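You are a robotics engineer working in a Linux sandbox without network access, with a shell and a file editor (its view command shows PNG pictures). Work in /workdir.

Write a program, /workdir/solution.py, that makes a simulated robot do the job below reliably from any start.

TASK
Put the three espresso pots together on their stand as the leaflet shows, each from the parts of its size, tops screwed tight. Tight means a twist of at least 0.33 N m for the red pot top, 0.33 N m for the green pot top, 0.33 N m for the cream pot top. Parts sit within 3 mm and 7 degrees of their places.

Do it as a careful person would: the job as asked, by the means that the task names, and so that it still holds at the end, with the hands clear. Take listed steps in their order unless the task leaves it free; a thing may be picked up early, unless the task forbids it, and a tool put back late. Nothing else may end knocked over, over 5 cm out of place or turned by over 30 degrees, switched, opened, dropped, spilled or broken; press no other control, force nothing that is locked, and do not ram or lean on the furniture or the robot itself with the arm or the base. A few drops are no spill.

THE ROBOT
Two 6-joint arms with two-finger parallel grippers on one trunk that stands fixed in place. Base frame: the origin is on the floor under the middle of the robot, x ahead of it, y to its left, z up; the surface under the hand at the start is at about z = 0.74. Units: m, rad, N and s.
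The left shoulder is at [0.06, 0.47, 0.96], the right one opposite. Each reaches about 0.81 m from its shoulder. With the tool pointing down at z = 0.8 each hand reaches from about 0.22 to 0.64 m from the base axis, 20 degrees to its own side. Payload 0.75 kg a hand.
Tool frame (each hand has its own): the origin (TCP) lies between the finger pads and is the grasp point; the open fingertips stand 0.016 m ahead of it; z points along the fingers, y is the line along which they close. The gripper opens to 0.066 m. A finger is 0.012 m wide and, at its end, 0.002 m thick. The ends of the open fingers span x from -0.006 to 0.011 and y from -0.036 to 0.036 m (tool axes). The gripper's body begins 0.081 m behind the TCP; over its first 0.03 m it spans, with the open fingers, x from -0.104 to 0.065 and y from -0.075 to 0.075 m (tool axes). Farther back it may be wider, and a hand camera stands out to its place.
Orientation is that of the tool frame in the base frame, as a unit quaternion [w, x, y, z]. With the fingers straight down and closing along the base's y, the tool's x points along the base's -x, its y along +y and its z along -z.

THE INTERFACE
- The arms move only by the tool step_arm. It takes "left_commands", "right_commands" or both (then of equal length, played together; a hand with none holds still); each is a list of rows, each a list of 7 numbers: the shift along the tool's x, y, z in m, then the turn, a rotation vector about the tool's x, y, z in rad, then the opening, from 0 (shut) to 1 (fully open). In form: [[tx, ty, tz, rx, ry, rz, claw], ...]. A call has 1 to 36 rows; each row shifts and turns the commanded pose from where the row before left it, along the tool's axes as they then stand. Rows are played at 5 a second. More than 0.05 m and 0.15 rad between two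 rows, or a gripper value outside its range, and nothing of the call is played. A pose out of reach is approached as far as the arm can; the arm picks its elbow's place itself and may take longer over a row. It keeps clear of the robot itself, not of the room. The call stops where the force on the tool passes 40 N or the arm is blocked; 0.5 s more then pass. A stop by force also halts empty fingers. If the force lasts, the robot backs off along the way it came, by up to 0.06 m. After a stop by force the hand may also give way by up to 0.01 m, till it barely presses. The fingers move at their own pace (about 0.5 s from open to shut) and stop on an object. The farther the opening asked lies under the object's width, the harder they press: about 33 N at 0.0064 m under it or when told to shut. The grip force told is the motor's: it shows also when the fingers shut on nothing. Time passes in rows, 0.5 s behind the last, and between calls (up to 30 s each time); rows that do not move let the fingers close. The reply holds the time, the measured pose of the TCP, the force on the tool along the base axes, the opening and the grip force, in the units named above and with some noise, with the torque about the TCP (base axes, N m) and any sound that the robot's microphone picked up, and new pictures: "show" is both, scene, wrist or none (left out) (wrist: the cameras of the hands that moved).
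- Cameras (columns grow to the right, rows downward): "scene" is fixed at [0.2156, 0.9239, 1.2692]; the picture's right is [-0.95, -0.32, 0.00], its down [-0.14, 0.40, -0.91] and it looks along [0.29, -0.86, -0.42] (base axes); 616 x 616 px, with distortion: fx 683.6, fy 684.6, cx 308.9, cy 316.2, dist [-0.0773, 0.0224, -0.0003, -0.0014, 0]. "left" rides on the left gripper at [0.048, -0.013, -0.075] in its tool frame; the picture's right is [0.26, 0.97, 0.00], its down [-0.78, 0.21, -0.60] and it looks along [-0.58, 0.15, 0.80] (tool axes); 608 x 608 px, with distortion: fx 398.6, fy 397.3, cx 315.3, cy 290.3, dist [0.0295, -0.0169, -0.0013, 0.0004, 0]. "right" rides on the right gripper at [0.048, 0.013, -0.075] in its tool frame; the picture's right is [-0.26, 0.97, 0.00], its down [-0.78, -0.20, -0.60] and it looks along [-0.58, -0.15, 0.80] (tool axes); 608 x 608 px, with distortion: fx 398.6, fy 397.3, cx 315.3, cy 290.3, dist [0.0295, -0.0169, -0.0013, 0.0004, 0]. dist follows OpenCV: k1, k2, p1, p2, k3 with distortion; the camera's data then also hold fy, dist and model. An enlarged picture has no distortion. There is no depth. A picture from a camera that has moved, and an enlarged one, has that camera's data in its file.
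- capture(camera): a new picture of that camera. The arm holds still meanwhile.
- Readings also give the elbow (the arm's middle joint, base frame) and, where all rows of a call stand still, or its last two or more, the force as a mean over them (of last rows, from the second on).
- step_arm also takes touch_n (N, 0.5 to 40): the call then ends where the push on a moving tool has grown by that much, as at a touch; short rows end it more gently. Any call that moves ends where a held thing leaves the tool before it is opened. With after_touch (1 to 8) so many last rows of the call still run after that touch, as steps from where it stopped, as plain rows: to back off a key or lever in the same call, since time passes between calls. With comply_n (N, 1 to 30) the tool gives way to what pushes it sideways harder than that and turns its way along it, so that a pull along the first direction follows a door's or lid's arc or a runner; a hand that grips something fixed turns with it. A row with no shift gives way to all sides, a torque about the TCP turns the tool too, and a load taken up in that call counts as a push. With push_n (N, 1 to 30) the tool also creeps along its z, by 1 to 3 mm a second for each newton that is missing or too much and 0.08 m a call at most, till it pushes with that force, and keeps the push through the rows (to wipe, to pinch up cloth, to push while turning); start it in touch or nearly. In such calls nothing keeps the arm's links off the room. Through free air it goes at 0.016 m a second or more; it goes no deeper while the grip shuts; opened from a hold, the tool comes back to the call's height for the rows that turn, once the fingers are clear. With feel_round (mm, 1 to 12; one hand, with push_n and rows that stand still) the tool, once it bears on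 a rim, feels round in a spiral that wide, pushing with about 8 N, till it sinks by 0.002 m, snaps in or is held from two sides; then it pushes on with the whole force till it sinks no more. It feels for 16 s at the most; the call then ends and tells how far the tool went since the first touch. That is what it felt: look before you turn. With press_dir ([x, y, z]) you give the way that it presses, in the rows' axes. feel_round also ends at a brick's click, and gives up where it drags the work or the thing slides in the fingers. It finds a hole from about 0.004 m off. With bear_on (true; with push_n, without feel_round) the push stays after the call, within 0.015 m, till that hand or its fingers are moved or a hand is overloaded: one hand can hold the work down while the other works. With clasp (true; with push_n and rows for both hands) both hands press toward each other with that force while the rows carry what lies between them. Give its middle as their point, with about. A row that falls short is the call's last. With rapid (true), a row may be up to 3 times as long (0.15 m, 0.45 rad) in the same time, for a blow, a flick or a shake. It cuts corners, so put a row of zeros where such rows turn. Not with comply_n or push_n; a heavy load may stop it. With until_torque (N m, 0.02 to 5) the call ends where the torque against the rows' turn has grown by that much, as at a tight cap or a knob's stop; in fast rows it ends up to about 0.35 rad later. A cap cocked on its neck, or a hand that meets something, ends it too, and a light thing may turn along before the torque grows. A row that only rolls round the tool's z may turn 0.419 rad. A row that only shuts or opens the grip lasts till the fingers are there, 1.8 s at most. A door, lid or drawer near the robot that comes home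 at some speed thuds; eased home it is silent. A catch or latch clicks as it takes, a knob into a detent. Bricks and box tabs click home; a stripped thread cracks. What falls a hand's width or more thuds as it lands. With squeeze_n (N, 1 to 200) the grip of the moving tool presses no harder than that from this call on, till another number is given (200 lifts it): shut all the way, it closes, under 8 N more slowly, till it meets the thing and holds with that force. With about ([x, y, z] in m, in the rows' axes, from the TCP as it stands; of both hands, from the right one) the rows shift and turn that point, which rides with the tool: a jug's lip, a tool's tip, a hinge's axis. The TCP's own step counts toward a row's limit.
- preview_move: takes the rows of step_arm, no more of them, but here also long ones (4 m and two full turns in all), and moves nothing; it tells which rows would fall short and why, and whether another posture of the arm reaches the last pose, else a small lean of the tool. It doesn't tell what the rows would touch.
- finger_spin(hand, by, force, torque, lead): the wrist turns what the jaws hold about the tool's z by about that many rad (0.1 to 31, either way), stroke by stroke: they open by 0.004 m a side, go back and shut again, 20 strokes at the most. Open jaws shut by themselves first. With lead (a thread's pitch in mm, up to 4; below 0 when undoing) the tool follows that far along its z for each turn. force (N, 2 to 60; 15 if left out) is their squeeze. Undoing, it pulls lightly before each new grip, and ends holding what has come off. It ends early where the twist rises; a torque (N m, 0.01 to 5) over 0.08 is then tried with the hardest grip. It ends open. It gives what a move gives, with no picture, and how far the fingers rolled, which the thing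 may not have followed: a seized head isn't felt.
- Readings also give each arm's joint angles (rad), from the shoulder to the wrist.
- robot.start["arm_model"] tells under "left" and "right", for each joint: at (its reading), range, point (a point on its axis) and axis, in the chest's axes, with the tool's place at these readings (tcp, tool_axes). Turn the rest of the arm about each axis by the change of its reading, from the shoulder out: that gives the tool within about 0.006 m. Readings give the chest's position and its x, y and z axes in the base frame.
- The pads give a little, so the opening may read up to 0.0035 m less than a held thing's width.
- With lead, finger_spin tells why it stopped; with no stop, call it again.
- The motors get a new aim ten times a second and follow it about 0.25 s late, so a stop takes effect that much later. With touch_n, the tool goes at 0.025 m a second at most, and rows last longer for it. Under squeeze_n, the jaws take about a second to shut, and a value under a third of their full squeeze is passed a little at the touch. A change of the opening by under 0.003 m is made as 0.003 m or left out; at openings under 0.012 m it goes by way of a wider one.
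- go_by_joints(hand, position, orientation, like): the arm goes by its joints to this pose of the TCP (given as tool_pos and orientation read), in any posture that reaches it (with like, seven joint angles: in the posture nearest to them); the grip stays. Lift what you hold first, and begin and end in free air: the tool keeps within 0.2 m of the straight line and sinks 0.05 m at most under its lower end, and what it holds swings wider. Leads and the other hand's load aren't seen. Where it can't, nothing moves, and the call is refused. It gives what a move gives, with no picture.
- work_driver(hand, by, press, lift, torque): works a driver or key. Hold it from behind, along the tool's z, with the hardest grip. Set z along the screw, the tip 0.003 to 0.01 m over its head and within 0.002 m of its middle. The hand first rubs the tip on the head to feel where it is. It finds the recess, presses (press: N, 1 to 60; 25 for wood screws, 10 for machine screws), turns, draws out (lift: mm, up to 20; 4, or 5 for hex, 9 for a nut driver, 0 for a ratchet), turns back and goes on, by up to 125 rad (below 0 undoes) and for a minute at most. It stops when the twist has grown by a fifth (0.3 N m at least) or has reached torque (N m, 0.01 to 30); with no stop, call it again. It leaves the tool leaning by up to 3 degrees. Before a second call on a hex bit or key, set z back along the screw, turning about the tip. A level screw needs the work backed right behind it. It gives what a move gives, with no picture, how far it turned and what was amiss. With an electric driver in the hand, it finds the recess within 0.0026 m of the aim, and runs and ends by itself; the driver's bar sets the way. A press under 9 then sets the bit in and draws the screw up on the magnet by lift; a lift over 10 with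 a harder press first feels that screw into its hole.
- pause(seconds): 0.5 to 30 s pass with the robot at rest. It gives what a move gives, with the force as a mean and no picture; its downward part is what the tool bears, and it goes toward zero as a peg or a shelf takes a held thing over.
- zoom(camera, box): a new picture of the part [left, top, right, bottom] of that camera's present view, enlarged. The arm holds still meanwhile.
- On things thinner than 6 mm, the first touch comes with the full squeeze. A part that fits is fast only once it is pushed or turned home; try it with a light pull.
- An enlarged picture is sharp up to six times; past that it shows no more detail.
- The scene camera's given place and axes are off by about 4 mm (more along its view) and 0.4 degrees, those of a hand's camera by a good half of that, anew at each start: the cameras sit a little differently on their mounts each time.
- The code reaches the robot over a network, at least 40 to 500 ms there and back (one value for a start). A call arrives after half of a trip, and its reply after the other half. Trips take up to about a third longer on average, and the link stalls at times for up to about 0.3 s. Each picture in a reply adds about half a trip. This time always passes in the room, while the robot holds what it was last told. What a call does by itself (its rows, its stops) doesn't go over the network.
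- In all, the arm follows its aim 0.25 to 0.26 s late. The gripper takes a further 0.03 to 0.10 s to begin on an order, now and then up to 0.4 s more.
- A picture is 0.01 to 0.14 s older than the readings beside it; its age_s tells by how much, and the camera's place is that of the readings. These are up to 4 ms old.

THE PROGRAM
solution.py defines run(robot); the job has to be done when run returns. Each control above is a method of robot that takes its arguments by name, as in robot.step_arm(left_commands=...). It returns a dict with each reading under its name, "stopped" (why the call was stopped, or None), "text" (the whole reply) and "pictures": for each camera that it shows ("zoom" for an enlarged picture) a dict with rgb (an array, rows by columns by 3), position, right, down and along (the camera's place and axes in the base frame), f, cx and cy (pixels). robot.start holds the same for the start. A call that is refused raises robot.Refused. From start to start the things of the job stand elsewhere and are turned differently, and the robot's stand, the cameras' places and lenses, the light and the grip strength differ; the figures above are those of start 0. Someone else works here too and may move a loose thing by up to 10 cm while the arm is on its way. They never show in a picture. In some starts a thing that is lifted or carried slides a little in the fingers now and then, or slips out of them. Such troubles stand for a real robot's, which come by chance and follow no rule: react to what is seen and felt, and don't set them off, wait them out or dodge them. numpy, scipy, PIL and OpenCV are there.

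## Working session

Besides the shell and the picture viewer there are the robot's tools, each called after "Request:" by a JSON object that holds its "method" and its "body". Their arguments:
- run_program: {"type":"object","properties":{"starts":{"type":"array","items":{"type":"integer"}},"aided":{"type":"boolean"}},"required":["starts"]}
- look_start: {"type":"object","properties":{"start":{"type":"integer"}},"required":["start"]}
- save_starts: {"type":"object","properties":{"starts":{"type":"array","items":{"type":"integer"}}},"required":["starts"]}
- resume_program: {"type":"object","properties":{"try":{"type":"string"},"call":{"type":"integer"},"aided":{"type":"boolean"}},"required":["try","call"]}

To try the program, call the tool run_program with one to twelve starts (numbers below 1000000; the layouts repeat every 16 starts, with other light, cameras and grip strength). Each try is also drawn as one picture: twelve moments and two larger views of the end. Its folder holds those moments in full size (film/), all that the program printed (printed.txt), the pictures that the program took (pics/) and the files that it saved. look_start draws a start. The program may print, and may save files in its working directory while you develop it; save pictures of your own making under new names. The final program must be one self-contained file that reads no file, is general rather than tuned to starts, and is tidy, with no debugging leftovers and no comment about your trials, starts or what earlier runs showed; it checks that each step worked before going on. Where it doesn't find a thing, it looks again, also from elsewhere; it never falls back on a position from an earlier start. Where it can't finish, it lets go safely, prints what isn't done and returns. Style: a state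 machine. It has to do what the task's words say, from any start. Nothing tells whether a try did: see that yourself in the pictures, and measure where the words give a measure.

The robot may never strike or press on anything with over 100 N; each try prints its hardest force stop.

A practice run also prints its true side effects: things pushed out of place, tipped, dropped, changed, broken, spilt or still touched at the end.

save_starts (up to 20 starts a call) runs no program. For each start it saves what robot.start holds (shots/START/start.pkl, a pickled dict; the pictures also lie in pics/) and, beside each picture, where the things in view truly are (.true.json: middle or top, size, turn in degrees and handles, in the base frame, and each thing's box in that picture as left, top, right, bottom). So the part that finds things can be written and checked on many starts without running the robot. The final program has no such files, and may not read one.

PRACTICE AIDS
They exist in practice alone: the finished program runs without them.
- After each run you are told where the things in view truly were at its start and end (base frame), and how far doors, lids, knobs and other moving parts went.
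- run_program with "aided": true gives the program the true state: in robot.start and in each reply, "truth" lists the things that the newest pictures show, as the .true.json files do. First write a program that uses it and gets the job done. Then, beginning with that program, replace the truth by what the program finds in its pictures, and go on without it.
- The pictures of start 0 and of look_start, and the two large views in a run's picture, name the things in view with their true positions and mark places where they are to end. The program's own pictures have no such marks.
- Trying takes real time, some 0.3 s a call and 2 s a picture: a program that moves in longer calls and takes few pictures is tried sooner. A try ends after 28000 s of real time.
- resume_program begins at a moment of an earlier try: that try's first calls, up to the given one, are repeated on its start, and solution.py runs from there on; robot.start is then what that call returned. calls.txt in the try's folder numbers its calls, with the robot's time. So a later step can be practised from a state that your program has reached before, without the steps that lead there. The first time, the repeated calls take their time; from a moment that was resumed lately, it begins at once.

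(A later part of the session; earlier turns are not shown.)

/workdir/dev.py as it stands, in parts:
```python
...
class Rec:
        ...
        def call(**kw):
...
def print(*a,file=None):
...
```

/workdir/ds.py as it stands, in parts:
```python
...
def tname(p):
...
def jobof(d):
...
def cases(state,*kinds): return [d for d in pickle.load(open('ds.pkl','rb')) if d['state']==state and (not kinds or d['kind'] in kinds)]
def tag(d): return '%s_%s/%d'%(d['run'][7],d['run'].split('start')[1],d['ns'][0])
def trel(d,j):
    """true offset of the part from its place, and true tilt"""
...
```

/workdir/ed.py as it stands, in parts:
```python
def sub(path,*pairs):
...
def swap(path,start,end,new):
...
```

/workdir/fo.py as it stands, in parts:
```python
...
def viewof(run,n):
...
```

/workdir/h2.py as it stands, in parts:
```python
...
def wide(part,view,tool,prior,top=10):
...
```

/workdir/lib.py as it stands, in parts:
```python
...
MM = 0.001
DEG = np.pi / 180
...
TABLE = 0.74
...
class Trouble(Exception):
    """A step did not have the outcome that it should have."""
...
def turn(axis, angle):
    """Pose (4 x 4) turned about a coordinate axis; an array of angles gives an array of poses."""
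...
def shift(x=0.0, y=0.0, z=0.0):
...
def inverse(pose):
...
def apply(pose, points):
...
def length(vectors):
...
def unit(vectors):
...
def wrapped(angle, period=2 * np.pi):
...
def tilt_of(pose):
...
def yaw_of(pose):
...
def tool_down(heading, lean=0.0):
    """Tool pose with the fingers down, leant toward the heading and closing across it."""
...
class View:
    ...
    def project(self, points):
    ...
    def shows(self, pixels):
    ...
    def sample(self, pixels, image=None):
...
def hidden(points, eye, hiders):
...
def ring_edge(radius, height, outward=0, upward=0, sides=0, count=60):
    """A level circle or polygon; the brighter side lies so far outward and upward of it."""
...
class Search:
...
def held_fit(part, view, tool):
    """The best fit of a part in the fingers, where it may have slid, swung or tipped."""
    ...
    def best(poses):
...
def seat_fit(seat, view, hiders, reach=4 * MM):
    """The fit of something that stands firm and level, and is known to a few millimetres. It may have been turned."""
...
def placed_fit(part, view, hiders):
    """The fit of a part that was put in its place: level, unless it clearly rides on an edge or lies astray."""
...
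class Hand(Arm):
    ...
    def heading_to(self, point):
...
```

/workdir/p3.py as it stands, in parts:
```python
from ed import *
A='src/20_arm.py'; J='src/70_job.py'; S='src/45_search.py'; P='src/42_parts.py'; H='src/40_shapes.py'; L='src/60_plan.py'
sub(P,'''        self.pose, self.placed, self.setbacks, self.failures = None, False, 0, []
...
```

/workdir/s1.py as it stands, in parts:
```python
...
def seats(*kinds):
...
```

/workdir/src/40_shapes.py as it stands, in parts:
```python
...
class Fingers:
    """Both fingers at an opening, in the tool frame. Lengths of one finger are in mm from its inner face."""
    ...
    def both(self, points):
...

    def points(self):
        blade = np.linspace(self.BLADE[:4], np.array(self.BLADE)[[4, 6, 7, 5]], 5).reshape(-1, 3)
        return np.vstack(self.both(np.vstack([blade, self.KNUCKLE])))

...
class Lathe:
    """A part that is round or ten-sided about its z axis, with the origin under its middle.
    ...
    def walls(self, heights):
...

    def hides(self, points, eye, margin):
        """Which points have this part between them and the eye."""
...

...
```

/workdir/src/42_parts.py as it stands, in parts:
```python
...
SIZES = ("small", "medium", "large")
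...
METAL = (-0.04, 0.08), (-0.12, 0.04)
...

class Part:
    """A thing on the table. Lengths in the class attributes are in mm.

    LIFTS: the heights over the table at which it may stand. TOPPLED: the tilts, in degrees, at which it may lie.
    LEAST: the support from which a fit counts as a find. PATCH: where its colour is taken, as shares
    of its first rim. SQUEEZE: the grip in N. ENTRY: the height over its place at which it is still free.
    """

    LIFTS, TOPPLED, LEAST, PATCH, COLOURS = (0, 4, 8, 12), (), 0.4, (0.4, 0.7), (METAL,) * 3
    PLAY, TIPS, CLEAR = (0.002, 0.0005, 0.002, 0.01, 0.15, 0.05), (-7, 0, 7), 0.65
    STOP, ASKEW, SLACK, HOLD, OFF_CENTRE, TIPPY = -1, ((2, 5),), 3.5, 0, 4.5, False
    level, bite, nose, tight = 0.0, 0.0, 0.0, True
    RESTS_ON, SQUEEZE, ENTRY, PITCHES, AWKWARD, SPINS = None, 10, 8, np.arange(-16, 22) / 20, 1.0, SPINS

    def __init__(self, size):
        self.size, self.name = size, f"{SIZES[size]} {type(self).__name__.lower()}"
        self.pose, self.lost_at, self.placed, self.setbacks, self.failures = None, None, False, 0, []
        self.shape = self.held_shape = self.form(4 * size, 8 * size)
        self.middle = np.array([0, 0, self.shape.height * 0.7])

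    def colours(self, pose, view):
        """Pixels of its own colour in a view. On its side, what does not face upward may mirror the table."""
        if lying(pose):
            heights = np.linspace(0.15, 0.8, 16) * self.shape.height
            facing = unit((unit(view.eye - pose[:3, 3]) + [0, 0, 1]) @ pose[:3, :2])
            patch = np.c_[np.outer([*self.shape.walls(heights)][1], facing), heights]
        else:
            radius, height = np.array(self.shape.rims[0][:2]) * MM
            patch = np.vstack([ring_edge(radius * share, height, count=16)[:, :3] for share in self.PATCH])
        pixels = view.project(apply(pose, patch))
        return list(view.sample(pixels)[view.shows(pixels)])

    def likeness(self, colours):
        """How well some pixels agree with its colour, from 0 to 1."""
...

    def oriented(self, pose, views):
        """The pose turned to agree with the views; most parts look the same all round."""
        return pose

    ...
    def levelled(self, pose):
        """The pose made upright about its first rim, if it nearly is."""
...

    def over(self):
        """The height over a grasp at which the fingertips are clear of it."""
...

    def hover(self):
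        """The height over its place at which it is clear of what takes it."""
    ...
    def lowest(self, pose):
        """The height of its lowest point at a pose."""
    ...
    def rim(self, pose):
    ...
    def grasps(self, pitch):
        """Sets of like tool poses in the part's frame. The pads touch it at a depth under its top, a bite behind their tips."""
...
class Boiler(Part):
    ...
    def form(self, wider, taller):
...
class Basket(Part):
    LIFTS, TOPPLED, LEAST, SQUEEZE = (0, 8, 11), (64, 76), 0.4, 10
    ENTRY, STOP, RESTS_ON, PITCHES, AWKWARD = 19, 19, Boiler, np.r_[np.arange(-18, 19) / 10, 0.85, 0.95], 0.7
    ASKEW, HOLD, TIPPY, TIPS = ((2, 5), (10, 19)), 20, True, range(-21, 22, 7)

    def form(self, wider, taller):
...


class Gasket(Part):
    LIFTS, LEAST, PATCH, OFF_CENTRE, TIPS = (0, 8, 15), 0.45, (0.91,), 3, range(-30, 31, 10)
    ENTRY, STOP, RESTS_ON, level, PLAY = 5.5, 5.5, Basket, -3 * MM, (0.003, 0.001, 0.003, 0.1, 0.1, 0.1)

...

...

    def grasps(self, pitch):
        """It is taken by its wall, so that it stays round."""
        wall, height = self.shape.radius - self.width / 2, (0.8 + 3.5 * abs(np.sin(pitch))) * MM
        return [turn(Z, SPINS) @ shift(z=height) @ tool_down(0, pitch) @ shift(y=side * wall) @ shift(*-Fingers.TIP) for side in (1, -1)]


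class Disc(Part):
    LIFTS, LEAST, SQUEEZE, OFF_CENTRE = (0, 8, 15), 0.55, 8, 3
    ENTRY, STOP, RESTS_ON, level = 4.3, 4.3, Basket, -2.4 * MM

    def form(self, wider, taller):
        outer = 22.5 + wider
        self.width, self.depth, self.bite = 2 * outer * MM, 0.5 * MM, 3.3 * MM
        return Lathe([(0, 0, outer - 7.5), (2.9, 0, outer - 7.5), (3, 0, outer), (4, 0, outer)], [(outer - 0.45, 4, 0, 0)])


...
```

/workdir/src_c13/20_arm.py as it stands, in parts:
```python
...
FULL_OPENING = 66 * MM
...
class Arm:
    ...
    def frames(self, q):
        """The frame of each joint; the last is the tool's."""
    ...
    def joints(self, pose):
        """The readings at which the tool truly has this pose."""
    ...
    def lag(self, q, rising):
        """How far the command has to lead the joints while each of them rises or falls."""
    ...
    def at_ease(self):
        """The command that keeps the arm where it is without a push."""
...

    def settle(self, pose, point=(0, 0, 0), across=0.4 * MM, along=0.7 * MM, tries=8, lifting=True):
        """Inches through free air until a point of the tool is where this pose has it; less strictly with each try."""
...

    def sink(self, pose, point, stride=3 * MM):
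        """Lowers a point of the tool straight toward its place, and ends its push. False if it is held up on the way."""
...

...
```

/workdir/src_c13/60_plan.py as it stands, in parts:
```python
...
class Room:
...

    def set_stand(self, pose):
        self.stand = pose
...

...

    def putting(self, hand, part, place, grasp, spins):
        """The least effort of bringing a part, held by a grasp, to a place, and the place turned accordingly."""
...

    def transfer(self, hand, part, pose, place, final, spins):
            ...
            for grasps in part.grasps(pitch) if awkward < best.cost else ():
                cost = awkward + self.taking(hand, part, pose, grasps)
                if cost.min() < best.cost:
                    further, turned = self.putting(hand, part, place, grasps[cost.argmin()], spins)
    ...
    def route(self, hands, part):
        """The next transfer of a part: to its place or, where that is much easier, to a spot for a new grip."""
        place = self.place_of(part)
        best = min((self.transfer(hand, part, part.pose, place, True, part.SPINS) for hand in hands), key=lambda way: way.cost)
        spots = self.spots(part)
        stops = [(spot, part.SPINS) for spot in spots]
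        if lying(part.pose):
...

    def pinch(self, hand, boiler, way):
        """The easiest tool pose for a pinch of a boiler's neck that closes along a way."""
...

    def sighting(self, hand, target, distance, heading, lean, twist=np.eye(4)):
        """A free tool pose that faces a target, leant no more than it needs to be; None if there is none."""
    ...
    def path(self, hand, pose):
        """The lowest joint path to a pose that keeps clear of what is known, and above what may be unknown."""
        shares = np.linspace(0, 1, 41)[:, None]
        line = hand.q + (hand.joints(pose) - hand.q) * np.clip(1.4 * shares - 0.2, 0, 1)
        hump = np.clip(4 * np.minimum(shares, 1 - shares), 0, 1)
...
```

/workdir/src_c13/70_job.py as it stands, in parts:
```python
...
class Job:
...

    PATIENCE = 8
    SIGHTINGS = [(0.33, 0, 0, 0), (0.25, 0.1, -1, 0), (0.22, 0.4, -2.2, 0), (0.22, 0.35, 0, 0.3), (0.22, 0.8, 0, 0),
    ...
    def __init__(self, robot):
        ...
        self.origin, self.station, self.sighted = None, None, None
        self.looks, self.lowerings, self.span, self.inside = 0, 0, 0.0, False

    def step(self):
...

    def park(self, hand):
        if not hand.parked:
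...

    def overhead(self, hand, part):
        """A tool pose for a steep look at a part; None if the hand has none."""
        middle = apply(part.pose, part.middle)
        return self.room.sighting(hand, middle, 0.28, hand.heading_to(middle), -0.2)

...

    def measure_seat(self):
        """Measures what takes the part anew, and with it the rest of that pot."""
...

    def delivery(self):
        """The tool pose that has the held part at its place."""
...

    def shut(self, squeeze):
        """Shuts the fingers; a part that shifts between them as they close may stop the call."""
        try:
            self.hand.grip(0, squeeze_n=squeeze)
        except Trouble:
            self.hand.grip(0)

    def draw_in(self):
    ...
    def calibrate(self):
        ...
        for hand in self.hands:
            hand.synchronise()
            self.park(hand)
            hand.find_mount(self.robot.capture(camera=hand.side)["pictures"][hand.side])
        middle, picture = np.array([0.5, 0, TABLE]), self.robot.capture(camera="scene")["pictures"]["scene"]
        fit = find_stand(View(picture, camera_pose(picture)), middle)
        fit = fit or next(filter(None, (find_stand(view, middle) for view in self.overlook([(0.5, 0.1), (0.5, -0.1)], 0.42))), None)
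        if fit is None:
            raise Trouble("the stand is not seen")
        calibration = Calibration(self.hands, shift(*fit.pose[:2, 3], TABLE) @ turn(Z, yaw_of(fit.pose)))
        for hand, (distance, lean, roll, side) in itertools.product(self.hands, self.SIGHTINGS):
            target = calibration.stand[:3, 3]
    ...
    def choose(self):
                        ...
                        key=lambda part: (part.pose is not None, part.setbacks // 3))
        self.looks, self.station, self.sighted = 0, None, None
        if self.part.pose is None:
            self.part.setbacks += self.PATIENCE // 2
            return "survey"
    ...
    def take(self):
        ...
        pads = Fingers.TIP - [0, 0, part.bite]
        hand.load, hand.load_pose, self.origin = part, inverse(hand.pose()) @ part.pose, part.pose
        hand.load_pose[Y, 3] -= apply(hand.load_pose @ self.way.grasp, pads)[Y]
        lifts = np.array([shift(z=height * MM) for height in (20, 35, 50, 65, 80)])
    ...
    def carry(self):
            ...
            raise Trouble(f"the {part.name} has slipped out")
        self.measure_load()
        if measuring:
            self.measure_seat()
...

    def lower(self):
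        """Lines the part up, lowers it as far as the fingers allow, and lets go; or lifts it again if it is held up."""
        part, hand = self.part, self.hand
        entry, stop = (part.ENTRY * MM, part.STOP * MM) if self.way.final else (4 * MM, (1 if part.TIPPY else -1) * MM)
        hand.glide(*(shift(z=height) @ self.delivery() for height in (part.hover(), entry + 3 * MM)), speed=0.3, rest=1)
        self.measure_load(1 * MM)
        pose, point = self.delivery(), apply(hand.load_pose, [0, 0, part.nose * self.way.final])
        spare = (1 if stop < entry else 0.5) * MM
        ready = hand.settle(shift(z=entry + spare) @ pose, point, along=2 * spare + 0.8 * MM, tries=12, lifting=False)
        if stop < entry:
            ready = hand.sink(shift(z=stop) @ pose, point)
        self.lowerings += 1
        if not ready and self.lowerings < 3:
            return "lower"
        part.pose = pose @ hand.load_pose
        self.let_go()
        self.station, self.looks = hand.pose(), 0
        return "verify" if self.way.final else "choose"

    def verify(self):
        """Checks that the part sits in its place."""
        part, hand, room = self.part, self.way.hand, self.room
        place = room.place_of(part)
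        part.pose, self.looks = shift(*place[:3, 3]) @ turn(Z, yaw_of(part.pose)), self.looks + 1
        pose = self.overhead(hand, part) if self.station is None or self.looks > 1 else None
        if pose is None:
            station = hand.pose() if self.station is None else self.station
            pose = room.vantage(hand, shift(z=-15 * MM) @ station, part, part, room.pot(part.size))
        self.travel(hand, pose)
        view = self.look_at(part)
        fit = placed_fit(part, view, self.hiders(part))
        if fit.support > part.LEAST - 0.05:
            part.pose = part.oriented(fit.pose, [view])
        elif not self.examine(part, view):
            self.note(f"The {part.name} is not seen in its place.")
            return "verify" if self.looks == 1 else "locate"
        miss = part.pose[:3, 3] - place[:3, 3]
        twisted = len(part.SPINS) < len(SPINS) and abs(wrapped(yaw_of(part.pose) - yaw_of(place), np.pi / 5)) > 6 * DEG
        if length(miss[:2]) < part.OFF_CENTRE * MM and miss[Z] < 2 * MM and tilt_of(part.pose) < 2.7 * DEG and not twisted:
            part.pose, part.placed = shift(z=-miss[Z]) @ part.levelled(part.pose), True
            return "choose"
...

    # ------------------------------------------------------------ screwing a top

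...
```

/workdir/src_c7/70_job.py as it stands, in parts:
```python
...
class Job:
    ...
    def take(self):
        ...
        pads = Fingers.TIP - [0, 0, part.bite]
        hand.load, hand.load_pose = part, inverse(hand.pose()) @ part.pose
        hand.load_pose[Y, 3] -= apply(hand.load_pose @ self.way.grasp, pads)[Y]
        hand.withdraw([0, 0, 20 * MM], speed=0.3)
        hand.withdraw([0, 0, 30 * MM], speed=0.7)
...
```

```bash
cd /workdir; cp -r src src_c14; cat > p4.py <<'E'
from ed import *
# ---- arm
swap('src/20_arm.py','    def settle(self','    def sink(','''    def held_up(self):
        """Whether the command lies so far under the tool that something must be in its way."""
        return (self.frames(self.q + self.lag(self.q, self.rising))[5] - self.frames(self.aim)[5])[Z, 3] > 11 * MM

    def settle(self, pose, point=(0, 0, 0), across=0.4 * MM, along=0.7 * MM, tries=8, lifting=True):
        """Inches through free air until a point of the tool is where this pose has it; less strictly with each try."""
        scale = np.array([across, across, along, 0.025, 0.025, 0.05])
        for count in range(tries + 1):
            miss = self.miss(pose, point)
            miss[Z] = miss[Z] if lifting else min(miss[Z], 1 * MM)
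            close = abs(miss[Z]) < along and max(length(miss[:2]) / across, *np.abs(miss / scale)[3:]) < 1 + 0.06 * count
            if count and self.held_up():
                self.send([self.at_ease()])
                return close
            if close or count == tries:
                self.learn_trim()
                return close
            self.inch(miss, point, scale)

''')
# ---- shapes
sub('src/40_shapes.py','''    def points(self):
        blade =''','''    def ends(self):
        return np.vstack(self.both(np.linspace(self.BLADE[0:4:3], self.BLADE[1:3], 3).reshape(-1, 3)))

    def points(self):
        blade =''',
'''    def hides(self, points''','''    def depths(self, points):
        """How far under its top those points lie that are in line with its wall."""
        radius, (inner, outer) = length(points[..., :2]), self.walls(points[..., Z])
        return np.where((radius > inner - MM) & (radius < outer + MM), self.height - points[..., Z], -1)

    def hides(self, points''')
# ---- parts
swap('src/42_parts.py','class Part:','    def colours(','''class Part:
    """A thing on the table. The class attributes give lengths in mm and tilts in degrees."""

    LIFTS = 0, 4, 8, 12                 # heights over the table at which it may stand
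    TOPPLED = ()                        # tilts at which it may lie
    COLOURS, PATCH = (METAL,) * 3, (0.4, 0.7)  # its colours by size, taken at these shares of its first rim
    LEAST, CLEAR = 0.4, 0.65            # the support from which a fit counts as a find, and as beyond doubt
    PITCHES = np.arange(-16, 22) / 20   # leans of the fingers at which it may be taken, in rad
    AWKWARD = 1.0                       # the cost of such a lean
    SQUEEZE, HOLD = 10, 0               # the grip in N, and a firmer one once the fingers are on it
    SLACK = 3.5                         # how much wider than planned the grip may come out
    PLAY = 0.002, 0.0005, 0.002, 0.01, 0.15, 0.05  # the spread of its pose in the fingers, in m and rad
    TIPS = -7, 0, 7                     # tilts toward one finger that it may have there
    TIPPY = False                       # whether it may fall over when it is set down
    RESTS_ON, SPINS = None, SPINS       # what takes it, and its turns there
    ENTRY = 8                           # the height over its place at which it is still free
    INSERT = False                      # whether it goes where the fingers cannot follow, and is let go over that
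    OFF_CENTRE = 4.5                    # how far from its place it may seem to be
    ASKEW = ((2, 5),)                   # lifts and tilts at which it may ride on an edge of its place

    level = 0.0                         # the height of its place over the top of what takes it
    nose = 0.0                          # the height of the part of it that has to find the way in
    bite = 0.0                          # how far behind the fingertips it is gripped
    tight = True

    def __init__(self, size):
        self.size, self.name = size, f"{SIZES[size]} {type(self).__name__.lower()}"
        self.pose, self.lost_at, self.placed, self.suspect = None, None, False, False
        self.setbacks, self.failures = 0, []
        self.shape = self.held_shape = self.form(4 * size, 8 * size)
        self.middle = np.array([0, 0, self.shape.height * 0.7])

''')
sub('src/42_parts.py','''    def oriented(self, pose, views):
        """The pose turned to agree''','''    def shown(self, fit, view, hiders):
        """Whether a fit near its place is good enough to be this part."""
        return fit.support > self.LEAST - 0.05

    def oriented(self, pose, views):
        """The pose turned to agree''',
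'''    ENTRY, STOP, RESTS_ON, PITCHES, AWKWARD = 19, 19, Boiler,''','''    ENTRY, INSERT, RESTS_ON, PITCHES, AWKWARD = 19, True, Boiler,''',
'''    LIFTS, LEAST, PATCH, OFF_CENTRE, TIPS = (0, 8, 15), 0.45, (0.91,), 3, range(-30, 31, 10)
    ENTRY, STOP, RESTS_ON, level, PLAY = 5.5, 5.5, Basket,''','''    LIFTS, LEAST, PATCH, SLACK, OFF_CENTRE, TIPS = (0, 8, 15), 0.45, (0.91,), 1.5, 3, range(-30, 31, 10)
    ENTRY, INSERT, RESTS_ON, level, PLAY = 5, True, Basket,''',
'''        wall, height = self.shape.radius - self.width / 2, (0.8 + 3.5 * abs(np.sin(pitch))) * MM
        return [turn(Z, SPINS) @ shift(z=height) @ tool_down(0, pitch) @ shift(y=side * wall) @ shift(*-Fingers.TIP) for side in (1, -1)]
''','''        wall = self.shape.radius - self.width / 2
        tool = shift(6.5 * MM * np.sin(pitch), 0, (1.5 + 1.9 * abs(np.sin(pitch))) * MM) @ tool_down(0, pitch)
        return [turn(Z, SPINS) @ tool @ shift(y=side * wall) @ shift(*-Fingers.TIP) for side in (1, -1)]
''',
'''    ENTRY, STOP, RESTS_ON, level = 4.3, 4.3, Basket,''','''    ENTRY, INSERT, RESTS_ON, level = 3.7, True, Basket,''',
'''0.5 * MM, 3.3 * MM
        return Lathe([(0, 0, outer - 7.5), (2.9, 0, outer - 7.5), (3, 0, outer), (4, 0, outer)], [(outer - 0.45, 4, 0, 0)])
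''','''0.5 * MM, 2.7 * MM
        return Lathe([(0, 0, outer - 7.5), (2.9, 0, outer - 7.5), (3, 0, outer), (4, 0, outer)], [(outer - 0.45, 4, 0, 0)])

    def shown(self, fit, view, hiders):
        """A bare gasket has much the same outline, but no plain face within it."""
        face = apply(fit.pose, np.vstack([ring_edge(self.shape.radius * share, self.shape.height, count=48)[:, :3]
                                          for share in np.linspace(0.1, 0.85, 14)]))
        pixels = view.project(face)
        clear = (view.shows(pixels) & ~hidden(face, view.eye, hiders)).reshape(14, 48)
        steps = np.diff(np.log(view.sample(pixels).mean(1) + 10).reshape(14, 48), axis=0)[clear[1:] & clear[:-1]]
        return super().shown(fit, view, hiders) and len(steps) > 0 and np.percentile(np.abs(steps), 85) < 0.07
''')
# ---- plan
sub('src/60_plan.py','''    def set_stand(''','''    def suspect(self, size):
        """The uppermost part of a pot, if it may have been disturbed."""
        return next((part for part in self.pot(size)[-1:] if part.suspect), None)

    def on_pot(self, part):
        """Whether a loose part lies on top of its pot."""
        return (part.pose is not None and part.lowest(part.pose) > TABLE + 30 * MM
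                and length((part.rim(part.pose) - self.seats[part.size].pose[:3, 3])[:2]) < 45 * MM)

    def set_stand(''',
'''    def putting(self''','''    def snags(self, part, poses):
        """The cost of the fingertips running into a part's pot, as they close at each tool pose."""
        ends = apply(poses, np.vstack([Fingers(part.width + gap * MM).ends() for gap in (0, 4, 9, 14)]))
        depths = [other.shape.depths(apply(inverse(other.pose), ends)).max(-1) for other in self.pot(part.size)]
        return np.interp(np.max(depths, 0) / MM, (-1.5, 3.5), (0, 3)) if depths and self.on_pot(part) else 0

    def putting(self''',
'''                cost = awkward + self.taking(hand, part, pose, grasps)
''','''                cost = awkward + self.taking(hand, part, pose, grasps) + self.snags(part, pose @ grasps)
''',
'''        """The next transfer of a part: to its place or, where that is much easier, to a spot for a new grip."""''',
'''        """The next transfer of a part: to its place; or to a spot, for a new grip or a look at what lies under it."""''',
'''        spots = self.spots(part)
''','''        best, spots = best._replace(cost=best.cost + 20 * bool(self.suspect(part.size))), self.spots(part)
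''',
'''        shares = np.linspace(0, 1, 41)[:, None]
        line = hand.q + (hand.joints(pose) - hand.q)''','''        goal, shares = hand.joints(pose), np.linspace(0, 1, 41)[:, None]
        if np.isnan(goal).any():
            raise Trouble(f"a pose is out of the {hand.side} arm's reach")
        line = hand.q + (goal - hand.q)''')
swap('src/60_plan.py','    def pinch(','    def sighting(','''    def pinch(self, hand, boiler, way, back):
        """The effort and tool pose of the easiest pinch of a boiler's neck, along a way and so far back from its middle."""
        found = []
        for pitch in np.arange(-4, 10) / 10:
            poses = shift(z=5.5 * MM) @ boiler.pose @ boiler.grasps(pitch)[0]
            poses[:, :3, 3] -= back * np.cross(poses[:, :3, Y], [0, 0, 1])
            cost = self.effort(hand, poses, FULL_OPENING, self.pot(boiler.size))
            cost += (pitch - 0.25 * (back > 0)) ** 2 + 6 * (1 - np.abs(poses[:, :2, Y] @ way))
            found.append((cost.min(), poses[cost.argmin()]))
        return min(found, key=lambda one: one[0])

''')
# ---- job
J='src/70_job.py'
sub(J,'PATIENCE = 8','PATIENCE = 10',
'''        self.looks, self.lowerings, self.span, self.inside = 0, 0, 0.0, False
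''','''        self.looks, self.mishaps, self.lowerings, self.pinches = 0, 0, 0, 0
        self.span, self.inside = 0.0, False
''',
'''    def park(self''','''    def doubt(self):
        """Marks an insert that lies uppermost in the pot for a new check."""
        for part in self.room.pot(self.part.size)[-1:]:
            part.suspect = part.INSERT

    def park(self''',
'''    def overhead(self, hand, part):''','''    def overhead(self, hand, part, aside=0.0):''',
'''0.28, hand.heading_to(middle), -0.2)''','''0.28, hand.heading_to(middle) + aside * hand.mirror, -0.2)''')
swap(J,'    def measure_seat(','    def delivery(','''    def move_pot(self, thing, pose):
        """Gives a new pose to one thing of the pot in work; the others go along."""
        move = pose @ inverse(thing.pose)
        for other in {thing, *self.room.pot(self.part.size)}:
            other.pose = move @ other.pose

    def measure_seat(self):
        """Measures what takes the part anew, if it is in view. A closed boiler is first found by its disc."""
        seat, pot = self.room.seat_of(self.part), self.room.pot(self.part.size)
        view, guide = self.look_at(seat), pot[-1] if isinstance(self.part, Top) else seat
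        hiders = self.hiders(guide)
        for reach in (4 * MM, 12 * MM):
            fit = seat_fit(guide, view, hiders, reach)
            if fit.support > 0.33 if guide is seat else guide.shown(fit, view, hiders):
                self.move_pot(guide, fit.pose)
                break
        else:
            if fit.count >= 25:
                raise Trouble(f"the place of the {self.part.name} is not seen")
        if guide is not seat and (fit := seat_fit(seat, view, self.hiders(seat))).support > 0.28:
            self.move_pot(seat, fit.pose)

    def measure_load(self, least, change=0.0):
        """Measures how the part lies in the fingers, with at least this support; a small change is left out."""
        hand, part = self.hand, self.part
        part.pose = hand.pose() @ hand.load_pose
        if self.mishaps > 2:
            return
        fit = held_fit(part, self.look_at(part), hand.pose())
        if fit.support < least and self.mishaps < 2:
            raise Trouble(f"the {part.name} is not seen well in the fingers")
        moved = length(apply(fit.pose, part.points()) - apply(part.pose, part.points())).mean()
        if fit.support >= least and moved > change:
            part.pose, hand.load_pose = fit.pose, inverse(hand.pose()) @ fit.pose

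    def entry(self):
        """The height over its place at which the held part is still free, and the fingertips are clear of the pot."""
        tips = apply(inverse(self.hand.load_pose), Fingers(self.hand.opening).ends())[:, Z].min()
        return max(self.part.ENTRY * MM, 2 * MM - self.part.level - tips) if self.way.final else 4 * MM

''')
sub(J,'''    def shut(self, squeeze):
        """Shuts the fingers; a part that shifts between them as they close may stop the call."""
        try:
            self.hand.grip(0, squeeze_n=squeeze)
        except Trouble:
            self.hand.grip(0)
''','''    def shut(self, squeeze, opening=0.0):
        """Closes the fingers; a part that shifts between them as they close may stop the call."""
        try:
            self.hand.grip(opening, squeeze_n=squeeze)
        except Trouble:
            self.hand.grip(opening)
''',
'''        self.looks, self.station, self.sighted = 0, None, None
        if self.part.pose is None:
''','''        self.looks, self.pinches, self.station, self.sighted = 0, 0, None, None
        suspect = self.room.suspect(self.part.size)
        if suspect and not self.room.on_pot(self.part):
            self.part, suspect.suspect, suspect.placed = suspect, False, False
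            return "verify"
        if self.part.pose is None:
''',
'''        hand.load, hand.load_pose, self.origin = part, inverse(hand.pose()) @ part.pose, part.pose
''','''        hand.load, hand.load_pose = part, inverse(hand.pose()) @ part.pose
        self.origin, self.mishaps = part.pose, 0
''',
'''        self.measure_load()
''','''        self.measure_load(part.CLEAR - 0.13)
''')
swap(J,'    def lower(self','    # ------------------------------------------------------------ screwing','''    def lower(self):
        """Lines the part up, lowers it as far as the fingers allow, and lets go; or lifts it again if it is held up."""
        part, hand, final = self.part, self.hand, self.way.final
        heights = max(part.hover(), self.entry() + 5 * MM), self.entry() + 3 * MM
        hand.glide(*(shift(z=height) @ self.delivery() for height in heights), speed=0.3, rest=1)
        self.measure_load(0.25, 1 * MM)
        pose, point = self.delivery(), apply(hand.load_pose, [0, 0, part.nose * final])
        spare = 0.5 * MM if part.INSERT and final else 1 * MM
        above = shift(z=self.entry() + spare + self.lowerings * 0.7 * MM) @ pose
        ready = hand.settle(above, point, along=2 * spare + 0.8 * MM, tries=12, lifting=False)
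        if not (part.INSERT and final):
            ready = hand.sink(shift(z=1 * MM if part.TIPPY else -1 * MM) @ pose, point)
        self.lowerings += 1
        if not ready and self.lowerings < 3:
            return "lower"
        part.pose = pose @ hand.load_pose
        self.let_go()
        self.station, self.looks = hand.pose(), 0
        return "verify" if final else "choose"

    def verify(self):
        """Checks that the part sits in its place. A look that leaves doubt is followed by one from above."""
        part, hand, room = self.part, self.hand, self.room
        place, self.looks = room.place_of(part), self.looks + 1
        part.pose = shift(*place[:3, 3]) @ turn(Z, yaw_of(part.pose))
        steep = self.overhead(hand, part, 0.5 * (self.looks - 1)) if self.station is None or self.looks > 1 else None
        station = shift(z=-15 * MM) @ (hand.pose() if self.station is None else self.station)
        self.travel(hand, room.vantage(hand, station, part, part, room.pot(part.size)) if steep is None else steep)
        view, hiders = self.look_at(part), self.hiders(part)
        fit = placed_fit(part, view, hiders)
        if not part.shown(fit, view, hiders):
            self.note(f"The {part.name} is not seen in its place.")
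            if self.looks == 1:
                return "verify"
            self.doubt()
            return "locate"
        part.pose = part.oriented(fit.pose, [view])
        base = room.parts[Boiler, part.size] if isinstance(part, Disc) else room.seat_of(part)
        fit = seat_fit(base, view, self.hiders(base), 6 * MM)
        if steep is not None and fit.support > 0.35:
            part.pose = shift(*(base.pose - fit.pose)[:3, 3]) @ part.pose
        borne = fit.support > 0.24 or not isinstance(part, Gasket)
        if borne and part.sits(place, lenient=self.pinches > 2):
            rest = place if part.INSERT else shift(*part.levelled(part.pose)[:2, 3], place[Z, 3]) @ turn(Z, yaw_of(part.pose))
            part.pose, part.placed = rest, True
            return "choose"
        if borne and part.nearly_sits(place) and self.pinches < 4:
            return "centre"
        if part.INSERT and self.looks == 1:
            return "verify"
        self.note(f"The {part.name} does not sit well.")
        self.doubt()
        return "choose"

    def centre(self):
        """Nudges an insert home by a light pinch of the boiler's neck; behind its middle, where that is too wide."""
        part, boiler = self.part, self.room.parts[Boiler, self.part.size]
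        miss, radius, room_to_spare = (part.pose - boiler.pose)[:2, 3], boiler.width / 2, FULL_OPENING / 2 - 1.5 * MM
        way = unit(part.pose[:2, Z] if tilt_of(part.pose) > 2 * DEG and length(miss) < 3 * MM else miss)
        half = min(room_to_spare - length(miss) / 2, radius)
        back = np.sqrt(radius ** 2 - half ** 2) + 7.5 * MM if half < radius else 0
        aside = unit(miss) * max(0, half + length(miss) - room_to_spare)
        pinches = {hand: self.room.pinch(hand, boiler, way, back) for hand in self.hands}
        hand = min(self.hands, key=lambda hand: pinches[hand][0] + 1.5 * (hand is not self.hand))
        pose, self.pinches = pinches[hand][1], self.pinches + 1
        hand.open_to(FULL_OPENING)
        self.travel(hand, shift(z=35 * MM) @ pose)
        self.reach(shift(*aside) @ pose, Fingers.TIP, 18 * MM)
        hand.settle(pose, Fingers.TIP, across=1 * MM, along=1.2 * MM, tries=4)
        self.shut(6, 2 * half - 2.5 * MM if back else 0)
        self.let_go()
        self.station, self.looks = hand.pose(), 0
        return "verify"

''')
sub(J,'''        hand.synchronise()
        if hand.load and self.holds():
            hand.withdraw([0, 0, 20 * MM])
            if part.setbacks > self.PATIENCE:
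                self.way = self.way._replace(place=self.origin, final=False)
            if part.setbacks <= self.PATIENCE + 2:
                return "carry"
''','''        hand.synchronise()
        if part and length((hand.pose() - self.room.seats[part.size].pose)[:2, 3]) < 0.11:
            self.doubt()
        if hand.load and self.holds() and self.mishaps < 4:
            hand.withdraw([0, 0, 20 * MM])
            self.mishaps += 1
            if self.mishaps > 1:
                self.way, hand.load_pose = self.way._replace(place=self.origin, final=False), inverse(self.way.grasp)
            return "carry"
''')
sub('src/42_parts.py','''    def over(self):''','''    def sits(self, place, lenient):
        """Whether it is in its place, as nearly as the cameras can tell."""
        miss, spin = (self.pose - place)[:3, 3] / MM, wrapped(yaw_of(self.pose) - yaw_of(place), np.pi / 5)
        aside, high, tilt = (3.5, 3.2, 4.5) if lenient else (self.OFF_CENTRE, 2, 2.7)
        twisted = len(self.SPINS) < len(SPINS) and abs(spin) > 6 * DEG
        return length(miss[:2]) < max(aside, self.OFF_CENTRE) and miss[Z] < high and tilt_of(self.pose) < tilt * DEG and not twisted

    def nearly_sits(self, place):
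        """Whether a nudge from the side may bring it home."""
        miss = (self.pose - place)[:3, 3] / MM
        return self.INSERT and length(miss[:2]) < 13 and miss[Z] < 8 and tilt_of(self.pose) < 7 * DEG

    def over(self):''')
E
python3 p4.py && ./build.sh dev.py dry.py && grep -n "STOP" src/*.py; cat ck.py pl.py | head -80
```

```text
from fo import *
class U(pickle.Unpickler):
    def persistent_load(s,i): return None if i=='robot' else np.zeros((608,608,3),np.uint8) if i=='blank' else globals()[i[4:]]
    def find_class(s,m,n): return globals()[n] if n in globals() and not m.startswith('numpy') else super().find_class(m,n)
def loadck(run,pat,k=0):
    return U(open(sorted(glob.glob(run+'/ck'+pat+'.pkl'))[k],'rb')).load()
def picnums(run): return sorted(int(p.split('/p')[-1][:4]) for p in glob.glob(run+'/p[0-9][0-9][0-9][0-9]_*.pkl'))
def surveyviews(run,count=20):
    n=loadck(run,'*_survey')[0]
    return [viewof(run,k) for k in [k for k in picnums(run) if k>n][:count]]
def mm(v): return np.round(np.asarray(v)*1e3,1).tolist()
"""placement statistics"""
from ck import *
import json,re
NAME={'Gasket':'gasket','Disc':'filter disc','Basket':'coffee basket','Boiler':'pot boiler'}
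def truths(run):
    T={};out={}
    for l in open(run+'/log.jsonl'):
        d=json.loads(l)
        for t in d.get('truth') or []:
            if 'centre' in t: T[t['name']]=(np.array(t['centre']),t.get('tilt',0) or 0,d['n'],t.get('yaw'))
        out[d['n']]=(dict(T),d)
    return out
def events(run):
    L=truths(run); cks=sorted(glob.glob(run+'/ck*.pkl'),key=os.path.getmtime)
    for i,c in enumerate(cks):
        if c.endswith('_verify.pkl') and cks[i-1].endswith('_lower.pkl'):
            try: n0,_,j0=U(open(cks[i-1],'rb')).load(); n,_,j=U(open(c,'rb')).load()
            except Exception as e: print(e); continue
            yield L,n0,j0,n,j
if __name__=='__main__':
  rows=[]
  for run in sorted(sum((glob.glob('runs/%s*'%a) for a in sys.argv[1:]),[])):
    for L,n0,j0,n,j in events(run):
        p=j.part; k=type(p).__name__
        if k not in('Gasket','Disc','Basket'): continue
        nm='%s %s'%(SIZES[p.size],NAME[k]); sn='%s %s'%(SIZES[p.size],NAME[p.RESTS_ON.__name__])
        T,d=L[n-2]; T2=L[n+2][0]
        if nm not in T or sn not in T: continue
        seat=j.room.seat_of(p); ref=T[sn][0]+[0,0,seat.shape.height/2+p.level+p.shape.height/2]
        pitch=np.arccos(-j.way.grasp[2,2]); tool=j.hand.pose()
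        ay=tool[:3,Y]*[1,1,0]; ay=unit(ay); ax=np.cross([0,0,1],ay); 
        if ax@tool[:3,X]>0: ax=-ax
        ax0=unit(j.hand.frames(j.hand.q)[0][:3,X])
        e=(T[nm][0]-ref)*1e3; e2=(T2[nm][0]-ref)*1e3
        lp=j.hand.load_pose; tip=apply(inverse(lp),Fingers(j0.hand.opening).points())[:,Z].min()*1e3
        dg=(lp@j.way.grasp); off=(lp-inverse(j.way.grasp))[:3,3]*1e3; rot=between(inverse(j.way.grasp),lp)[3:]/DEG
        rows.append((k,run[5:],n,p.size,p.setbacks,j.hand.side,pitch,e@ax,e@ay,e[2],T[nm][1],e2@ax,e2@ay,e2[2],T2[nm][1],tip,off,rot,j0.hand.opening*1e3-p.width*1e3))
  pickle.dump(rows,open('pl.pkl','wb'))
```

```bash
cd /workdir; python3 - <<'E'
from ed import *
sub('src/70_job.py','''            rest = place if part.INSERT else shift(*part.levelled(part.pose)[:2, 3], place[Z, 3]) @ turn(Z, yaw_of(part.pose))
            part.pose, part.placed = rest, True
''','''            part.pose = place if part.INSERT else shift(z=(place - part.pose)[Z, 3]) @ part.levelled(part.pose)
            part.placed = True
''')
E
./build.sh dev.py dry.py; cat > v3.py <<'E'
from ds import *
import lib,collections,time
lib.print=lambda *a:None
for kind in sys.argv[1:]:
  C=collections.Counter(); t0=time.time()
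  for d in cases('verify',kind):
    j=jobof(d); e,t=trel(d,j); p=j.part; room=j.room
    if e is None: continue
    for q in room.pot(p.size)[1:]:
        if q.INSERT: q.pose=room.place_of(q)
    v=viewof(d['run'],d['ns'][0]); j.pinches=0; j.travel=lambda *a:None; j.look_at=lambda *a:v; room.vantage=lambda *a:None
    j.overhead=lambda *a:1; steep=j.station is None or j.looks>0
    place=room.place_of(p); nxt=j.verify(); m=(p.pose-place)[:3,3]*1e3
    if kind=='Disc': e[:2]=(d['T'][tname(p)][0]-d['T'][tname(room.parts[Boiler,p.size])][0])[:2]*1e3
    good=length(e[:2])<3 and e[2]<1.2 and t<=2
    r='ok' if p.placed else nxt; C[good,r]+=1
    if good!=p.placed or not good: print(tag(d),'s%d'%p.size,'steep' if steep else '     ','T %5.1f %5.1f t%-3d'%(length(e[:2]),e[2],t),'F %4.1f %5.1f t%.1f'%(length(m[:2]),m[2],tilt_of(p.pose)/DEG),'good' if good else 'bad ',r,flush=True)
  print(kind,dict(C),'%.0f s'%(time.time()-t0))
E
(timeout 550 python3 v3.py Gasket Boiler Lid > /tmp/a.txt 2>&1 &  timeout 550 python3 v3.py Disc Basket Top > /tmp/b.txt 2>&1; wait); cat /tmp/a.txt /tmp/b.txt
```

```text
Traceback (most recent call last):
  File "/workdir/v3.py", line 12, in <module>
    j.overhead=lambda *a:1; steep=j.station is None or j.looks>0
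                                  ^^^^^^^^^
AttributeError: 'Job' object has no attribute 'station'
Traceback (most recent call last):
  File "/workdir/v3.py", line 12, in <module>
    j.overhead=lambda *a:1; steep=j.station is None or j.looks>0
                                  ^^^^^^^^^
AttributeError: 'Job' object has no attribute 'station'
```

```bash
cd /workdir; sed -i "s/    j.overhead=lambda/    j.__dict__.setdefault('station',j.hand.pose()); j.overhead=lambda/" v3.py
(timeout 570 python3 v3.py Gasket Boiler Lid > /tmp/a.txt 2>&1 &  timeout 570 python3 v3.py Disc Basket Top > /tmp/b.txt 2>&1; wait); cat /tmp/a.txt /tmp/b.txt
```

```text
3_33/353 s2 steep T   2.2   2.2 t4   F  1.0   2.0 t1.3 bad  centre
3_34/291 s0 steep T   3.2   2.2 t6   F  3.1   1.2 t5.1 bad  centre
3_34/324 s1 steep T   3.2   2.2 t5   F  3.0   1.0 t5.6 bad  centre
3_34/337 s1 steep T   1.0   1.2 t3   F  1.0   0.3 t4.7 bad  choose
3_34/384 s2 steep T   1.4   1.2 t3   F  0.0   0.0 t0.0 bad  ok
3_35/449 s1 steep T   0.0   1.2 t3   F  0.3   1.4 t2.8 bad  centre
3_35/491 s2 steep T   2.8   2.2 t4   F  1.4   2.3 t3.4 bad  centre
3_37/370 s2 steep T   1.0   1.2 t2   F  0.0   0.0 t0.0 bad  ok
3_38/475 s2 steep T   2.2   1.2 t3   F  0.0   0.0 t0.0 bad  ok
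8_51/304 s0       T   1.0   1.2 t4   F  1.8   2.6 t3.5 bad  centre
8_51/316 s0       T   1.0   0.2 t0   F  3.7   0.5 t0.0 good centre
8_51/449 s2       T   1.0   6.2 t8   F  0.5   5.7 t6.1 bad  centre
8_51/462 s2       T   0.0   6.2 t7   F  2.1   6.3 t5.6 bad  centre
8_51/474 s2       T   4.5   6.2 t8   F  5.8   5.7 t9.6 bad  verify
8_57/439 s2       T   1.0   1.2 t3   F  1.9   2.4 t2.8 bad  centre
9_68/310 s0       T   2.2   2.2 t5   F  0.6   2.4 t4.6 bad  centre
9_68/362 s2       T   1.0   1.2 t2   F  0.0   0.0 t0.0 bad  ok
9_69/351 s0       T   0.0   1.2 t3   F  1.9   1.7 t3.6 bad  centre
9_69/390 s1       T   1.4   1.2 t3   F  0.0   0.0 t0.0 bad  ok
9_69/400 s1       T   1.0   1.2 t3   F  0.0   0.0 t0.0 bad  ok
9_69/436 s2       T   2.2   2.2 t3   F  2.0   2.2 t3.6 bad  centre
9_69/476 s2 steep T  26.4 -52.8 t145 F  0.0   0.0 t0.0 bad  ok
9_70/326 s0       T   2.0   2.2 t5   F  1.7   2.3 t5.1 bad  centre
9_70/387 s1       T   7.1   1.2 t9   F  6.0   1.9 t7.5 bad  verify
9_70/395 s1       T   6.3   1.2 t10  F  7.9   1.4 t10.0 bad  verify
9_70/447 s2       T   0.0   1.2 t3   F  0.0   0.0 t0.0 bad  ok
9_71/442 s2       T   2.2   2.2 t3   F  1.4   1.7 t3.4 bad  centre
9_72/295 s0       T   2.8   2.2 t5   F  1.9   3.3 t4.7 bad  centre
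9_72/303 s0       T   1.0   0.2 t0   F  1.6   2.2 t0.4 good centre
9_72/336 s1       T   0.0   0.2 t0   F  3.1   0.4 t0.0 good centre
9_73/389 s1       T   2.2   2.2 t4   F  1.3   2.3 t4.1 bad  centre
9_73/400 s1       T   1.4   0.2 t0   F  6.1   1.5 t3.0 good centre
9_73/452 s2       T   1.0   1.2 t3   F  0.9   1.6 t3.0 bad  centre
9_75/419 s1       T   1.0   1.2 t3   F  0.9   1.8 t3.1 bad  centre
9_77/271 s0       T   8.1   1.2 t14  F  7.5  -5.7 t3.9 bad  centre
9_77/298 s0 steep T  17.7  -6.8 t56  F  0.0   0.0 t0.0 bad  ok
9_77/313 s0       T  12.1  -0.8 t29  F  3.3  -2.8 t9.6 bad  verify
9_77/327 s0       T  12.0  -0.8 t30  F  4.4  -4.4 t0.4 bad  verify
9_79/256 s0       T   1.0   1.2 t4   F  1.3   2.0 t4.0 bad  centre
9_79/288 s1       T   1.0   2.2 t4   F  2.3   2.1 t3.8 bad  centre
Gasket {(True, 'ok'): 51, (np.False_, 'centre'): 21, (np.False_, 'choose'): 1, (np.False_, 'ok'): 9, (True, 'centre'): 4, (np.False_, 'verify'): 5} 28 s
3_34/105 s0 steep T   0.9   0.0 t0   F  5.3   1.3 t2.3 good choose
3_35/107 s0 steep T   1.3   0.0 t0   F  0.8   2.3 t0.7 good choose
3_35/137 s1 steep T   1.0   2.0 t3   F  2.7   1.9 t3.2 bad  choose
3_35/170 s1 steep T   1.6   0.0 t0   F  1.2   2.5 t0.9 good choose
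3_35/203 s2 steep T   1.0   2.0 t3   F  2.2   3.0 t2.9 bad  choose
3_36/183 s2 steep T   1.3   2.0 t3   F  1.9   3.4 t3.3 bad  choose
3_36/212 s2 steep T   0.8   2.0 t4   F  4.0   4.0 t4.5 bad  choose
3_38/131 s0 steep T   3.0   3.0 t6   F  3.8   3.7 t5.3 bad  choose
3_38/163 s0 steep T   1.9   2.0 t5   F  2.8   3.2 t5.2 bad  choose
3_38/192 s0 steep T   0.9   0.0 t0   F  0.0   0.0 t0.0 good locate
3_39/135 s0 steep T   0.5   1.0 t3   F  1.6   2.8 t2.9 bad  choose
3_39/193 s1 steep T   0.7   2.0 t3   F  3.2   3.4 t3.7 bad  choose
3_40/196 s2 steep T   1.5   2.0 t2   F  2.0   2.9 t3.4 bad  choose
3_41/201 s2 steep T   0.2   2.0 t3   F  2.6   2.5 t2.2 bad  choose
3_42/104 s0 steep T   1.4   0.0 t0   F  4.9   6.5 t0.5 good choose
3_42/200 s2 steep T   1.0   2.0 t3   F  0.0   0.0 t0.0 bad  locate
8_51/172 s2       T   2.2   0.0 t0   F  0.6   2.7 t0.2 good choose
8_57/120 s0       T   1.0   0.0 t0   F  0.5   3.2 t0.9 good choose
8_57/154 s1       T   0.4   2.0 t3   F  0.1   3.4 t3.1 bad  choose
8_57/181 s1       T   0.4   2.0 t4   F  1.4   3.5 t4.2 bad  choose
9_71/167 s1       T   5.5   4.0 t6   F  5.2   2.7 t6.0 bad  choose
9_77/147 s1       T   0.6   0.0 t0   F  0.6   2.5 t0.7 good choose
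Boiler {(True, 'ok'): 70, (True, 'choose'): 7, (np.False_, 'choose'): 13, (True, 'locate'): 1, (np.False_, 'locate'): 1} 129 s
3_0/636 s1 steep T   8.5   0.0 t0   F  0.8  -0.0 t0.0 bad  ok
8_51/1019 s0       T   9.5   3.0 t7   F  3.1   3.8 t7.4 bad  choose
9_71/1202 s0       T 429.9  46.0 t0   F  0.4  -0.0 t0.0 bad  ok
9_78/889 s0       T   8.6   0.0 t0   F  0.2  -0.0 t0.0 bad  ok
9_78/921 s1       T  10.6   0.0 t0   F  1.2  -0.0 t0.0 bad  ok
9_78/969 s2       T   9.8   0.0 t0   F  1.2  -0.0 t0.0 bad  ok
Lid {(np.False_, 'ok'): 5, (np.False_, 'choose'): 1} 6 s
3_0/371 s0 steep T  10.3   3.4 t4   F  9.9   3.4 t6.3 bad  centre
3_33/392 s0 steep T   2.2   2.4 t4   F  1.3   1.8 t4.1 bad  centre
3_33/404 s0 steep T   2.8   2.4 t4   F  0.9   0.9 t3.6 bad  centre
3_33/446 s1 steep T   6.0   3.4 t3   F  5.6   2.3 t2.7 bad  centre
3_34/412 s0 steep T   1.0   0.4 t0   F  2.8   3.2 t2.2 good centre
3_34/438 s1 steep T   1.4   2.4 t6   F  1.6   1.6 t5.6 bad  centre
3_34/451 s1 steep T   2.2   2.4 t3   F  0.0   0.0 t0.0 bad  locate
3_34/487 s2 steep T   2.0   1.4 t1   F  3.4   0.4 t0.7 bad  centre
3_35/570 s1 steep T  12.6   3.4 t3   F 12.4   2.3 t2.7 bad  centre
3_35/616 s2 steep T   3.2   1.4 t2   F  0.0   0.0 t0.0 bad  ok
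3_36/482 s0 steep T   1.0   0.4 t0   F  1.8   2.4 t4.3 good centre
3_38/509 s0 steep T   4.1   2.4 t3   F  3.7   1.9 t4.3 bad  centre
3_38/585 s1 steep T   1.4   2.4 t4   F  1.4   1.4 t4.3 bad  centre
3_42/509 s0 steep T   2.8   3.4 t3   F  4.0   1.9 t3.3 bad  centre
3_42/518 s0 steep T   2.2   2.4 t5   F  1.7   1.1 t4.8 bad  centre
3_42/550 s1 steep T   2.0   0.4 t0   F  1.0   1.6 t5.5 good centre
9_68/395 s0       T   2.0   2.4 t5   F  2.1   2.6 t4.7 bad  centre
9_69/589 s1       T  65.3 -44.6 t44  F  0.0   0.0 t0.0 bad  verify
9_69/604 s1       T  65.8 -46.6 t38  F  0.0   0.0 t0.0 bad  verify
9_70/597 s2       T   1.0   1.4 t2   F  0.9   2.2 t2.3 bad  centre
9_71/503 s0       T   2.8   2.4 t4   F  4.0   2.0 t2.2 bad  centre
9_71/512 s0       T   3.0   1.4 t4   F  5.4   2.7 t5.1 bad  centre
9_71/523 s0       T   2.0   0.4 t0   F  4.1   0.8 t0.0 good centre
9_71/550 s1       T   2.2   2.4 t4   F  3.4   2.4 t4.2 bad  centre
9_71/657 s0       T   2.0   0.4 t0   F  2.2   3.0 t1.2 good centre
9_72/415 s1       T   0.0   0.4 t0   F  4.1   0.6 t0.0 good centre
9_72/433 s2       T   4.1   3.4 t2   F  3.1   3.3 t1.6 bad  centre
9_72/492 s2       T   2.2   2.4 t180 F  0.0   0.0 t0.0 bad  verify
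9_74/409 s1       T   1.0   0.4 t0   F  3.3   0.7 t0.0 good centre
9_76/423 s1       T  43.3 -37.6 t68  F  0.0   0.0 t0.0 bad  verify
9_78/320 s0       T   5.0   2.4 t5   F  5.0   1.4 t5.1 bad  centre
Disc {(np.False_, 'centre'): 18, (True, 'ok'): 46, (True, 'centre'): 7, (np.False_, 'locate'): 1, (np.False_, 'ok'): 1, (np.False_, 'verify'): 4} 27 s
3_35/301 s1 steep T   4.2  10.5 t19  F 11.9  12.8 t19.1 bad  choose
3_39/331 s1 steep T   4.2  10.5 t21  F  0.0   0.0 t0.0 bad  locate
3_39/495 s2 steep T   5.8  10.5 t19  F 14.7  13.5 t18.8 bad  choose
3_40/413 s2 steep T   5.0  10.5 t18  F 15.8  13.4 t18.8 bad  choose
3_41/316 s1 steep T   5.0  11.5 t23  F  0.0   0.0 t0.0 bad  locate
3_41/555 s2 steep T   5.7  10.5 t18  F 15.7  12.7 t18.5 bad  choose
3_42/326 s2 steep T   5.1   9.5 t16  F 15.4  12.6 t18.5 bad  choose
9_69/248 s1       T   3.2   9.5 t16  F 13.3   0.9 t0.9 bad  verify
9_75/206 s0       T   3.2  10.5 t21  F 10.8  11.7 t20.8 bad  verify
9_75/231 s0       T   3.0  10.5 t22  F  0.0   0.0 t0.0 bad  verify
9_75/233 s0 steep T   3.0  10.5 t22  F 11.0  13.7 t19.8 bad  choose
9_76/215 s0       T   4.0  10.5 t23  F 11.2  12.9 t22.7 bad  verify
Basket {(True, 'ok'): 61, (np.False_, 'choose'): 6, (np.False_, 'locate'): 2, (np.False_, 'verify'): 4} 41 s
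3_0/539 s1 steep T   9.5  -0.0 t0   F  0.8  -0.0 t0.0 bad  ok
8_51/797 s0       T   8.9  -0.0 t0   F  1.9  -0.0 t0.0 bad  ok
9_71/700 s0       T 431.3 -51.0 t14  F  1.3  -0.0 t0.0 bad  ok
9_78/407 s0       T   9.4  -0.0 t0   F  0.8  -0.0 t0.0 bad  ok
9_78/594 s1       T   8.5  -0.0 t0   F  1.6  -0.0 t0.0 bad  ok
9_78/723 s2       T   9.1  -0.0 t0   F  0.4  -0.0 t0.0 bad  ok
Top {(np.False_, 'ok'): 6} 5 s
```

```bash
cd /workdir; cat fo.py | head -50; python3 fo.py 049_start69 476; cp v/a.png v/b.png; python3 fo.py 049_start77 271 298 313 327
```

```text
"""fo.py RUN n n n ... : pictures with the logged fits drawn in"""
from dv import *
def fits(run):
    out=[]
    with open(run+'/fits.pkl','rb') as f:
        while True:
            try: out.append(pickle.load(f))
            except EOFError: return out
def viewof(run,n):
    p=loadpic(glob.glob(run+'/p%04d_*.pkl'%n)[0]); v=View(p,p['pose']); v.cover([apply(p['tool'],h) for h in Fingers(p['opening']).hulls()]); v.tool=p['tool']; v.q=p['q']; v.side=p['side']; v.opening=p['opening']; return v
def runof(a): return glob.glob('runs/%s*'%a)[0] if not os.path.isdir('runs/'+a) else 'runs/'+a
def overlay(run,n,F):
    v=viewof(run,n); im=v.rgb.copy()
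    for (m,kind,nm,before,pose,sup,loc) in F:
        if m==n and len(loc[0]):
            for u in v.project(apply(pose,loc[0])): cv2.circle(im,(int(u[0]*16),int(u[1]*16)),22,(255,0,255) if kind=='seat_fit' else (0,90,255),-1,cv2.LINE_AA,4)
    return im
if __name__=='__main__':
    ims=[];lab=[]
    for a in sys.argv[1:]:
        if '_' in a: run=runof(a); F=fits(run); continue
        a=str(min(int(p.split('/p')[-1][:4]) for p in glob.glob(run+'/p[0-9][0-9][0-9][0-9]_*.pkl') if int(p.split('/p')[-1][:4])>=int(a)))
        ims.append(overlay(run,int(a),F)); lab.append(run[5:]+' '+a)
    n=len(ims); c=2 if n<=2 else 3 if n<=6 else 4 if n<=12 else 5
    sheet(ims,c,min(608,1500//c),labels=lab)
```

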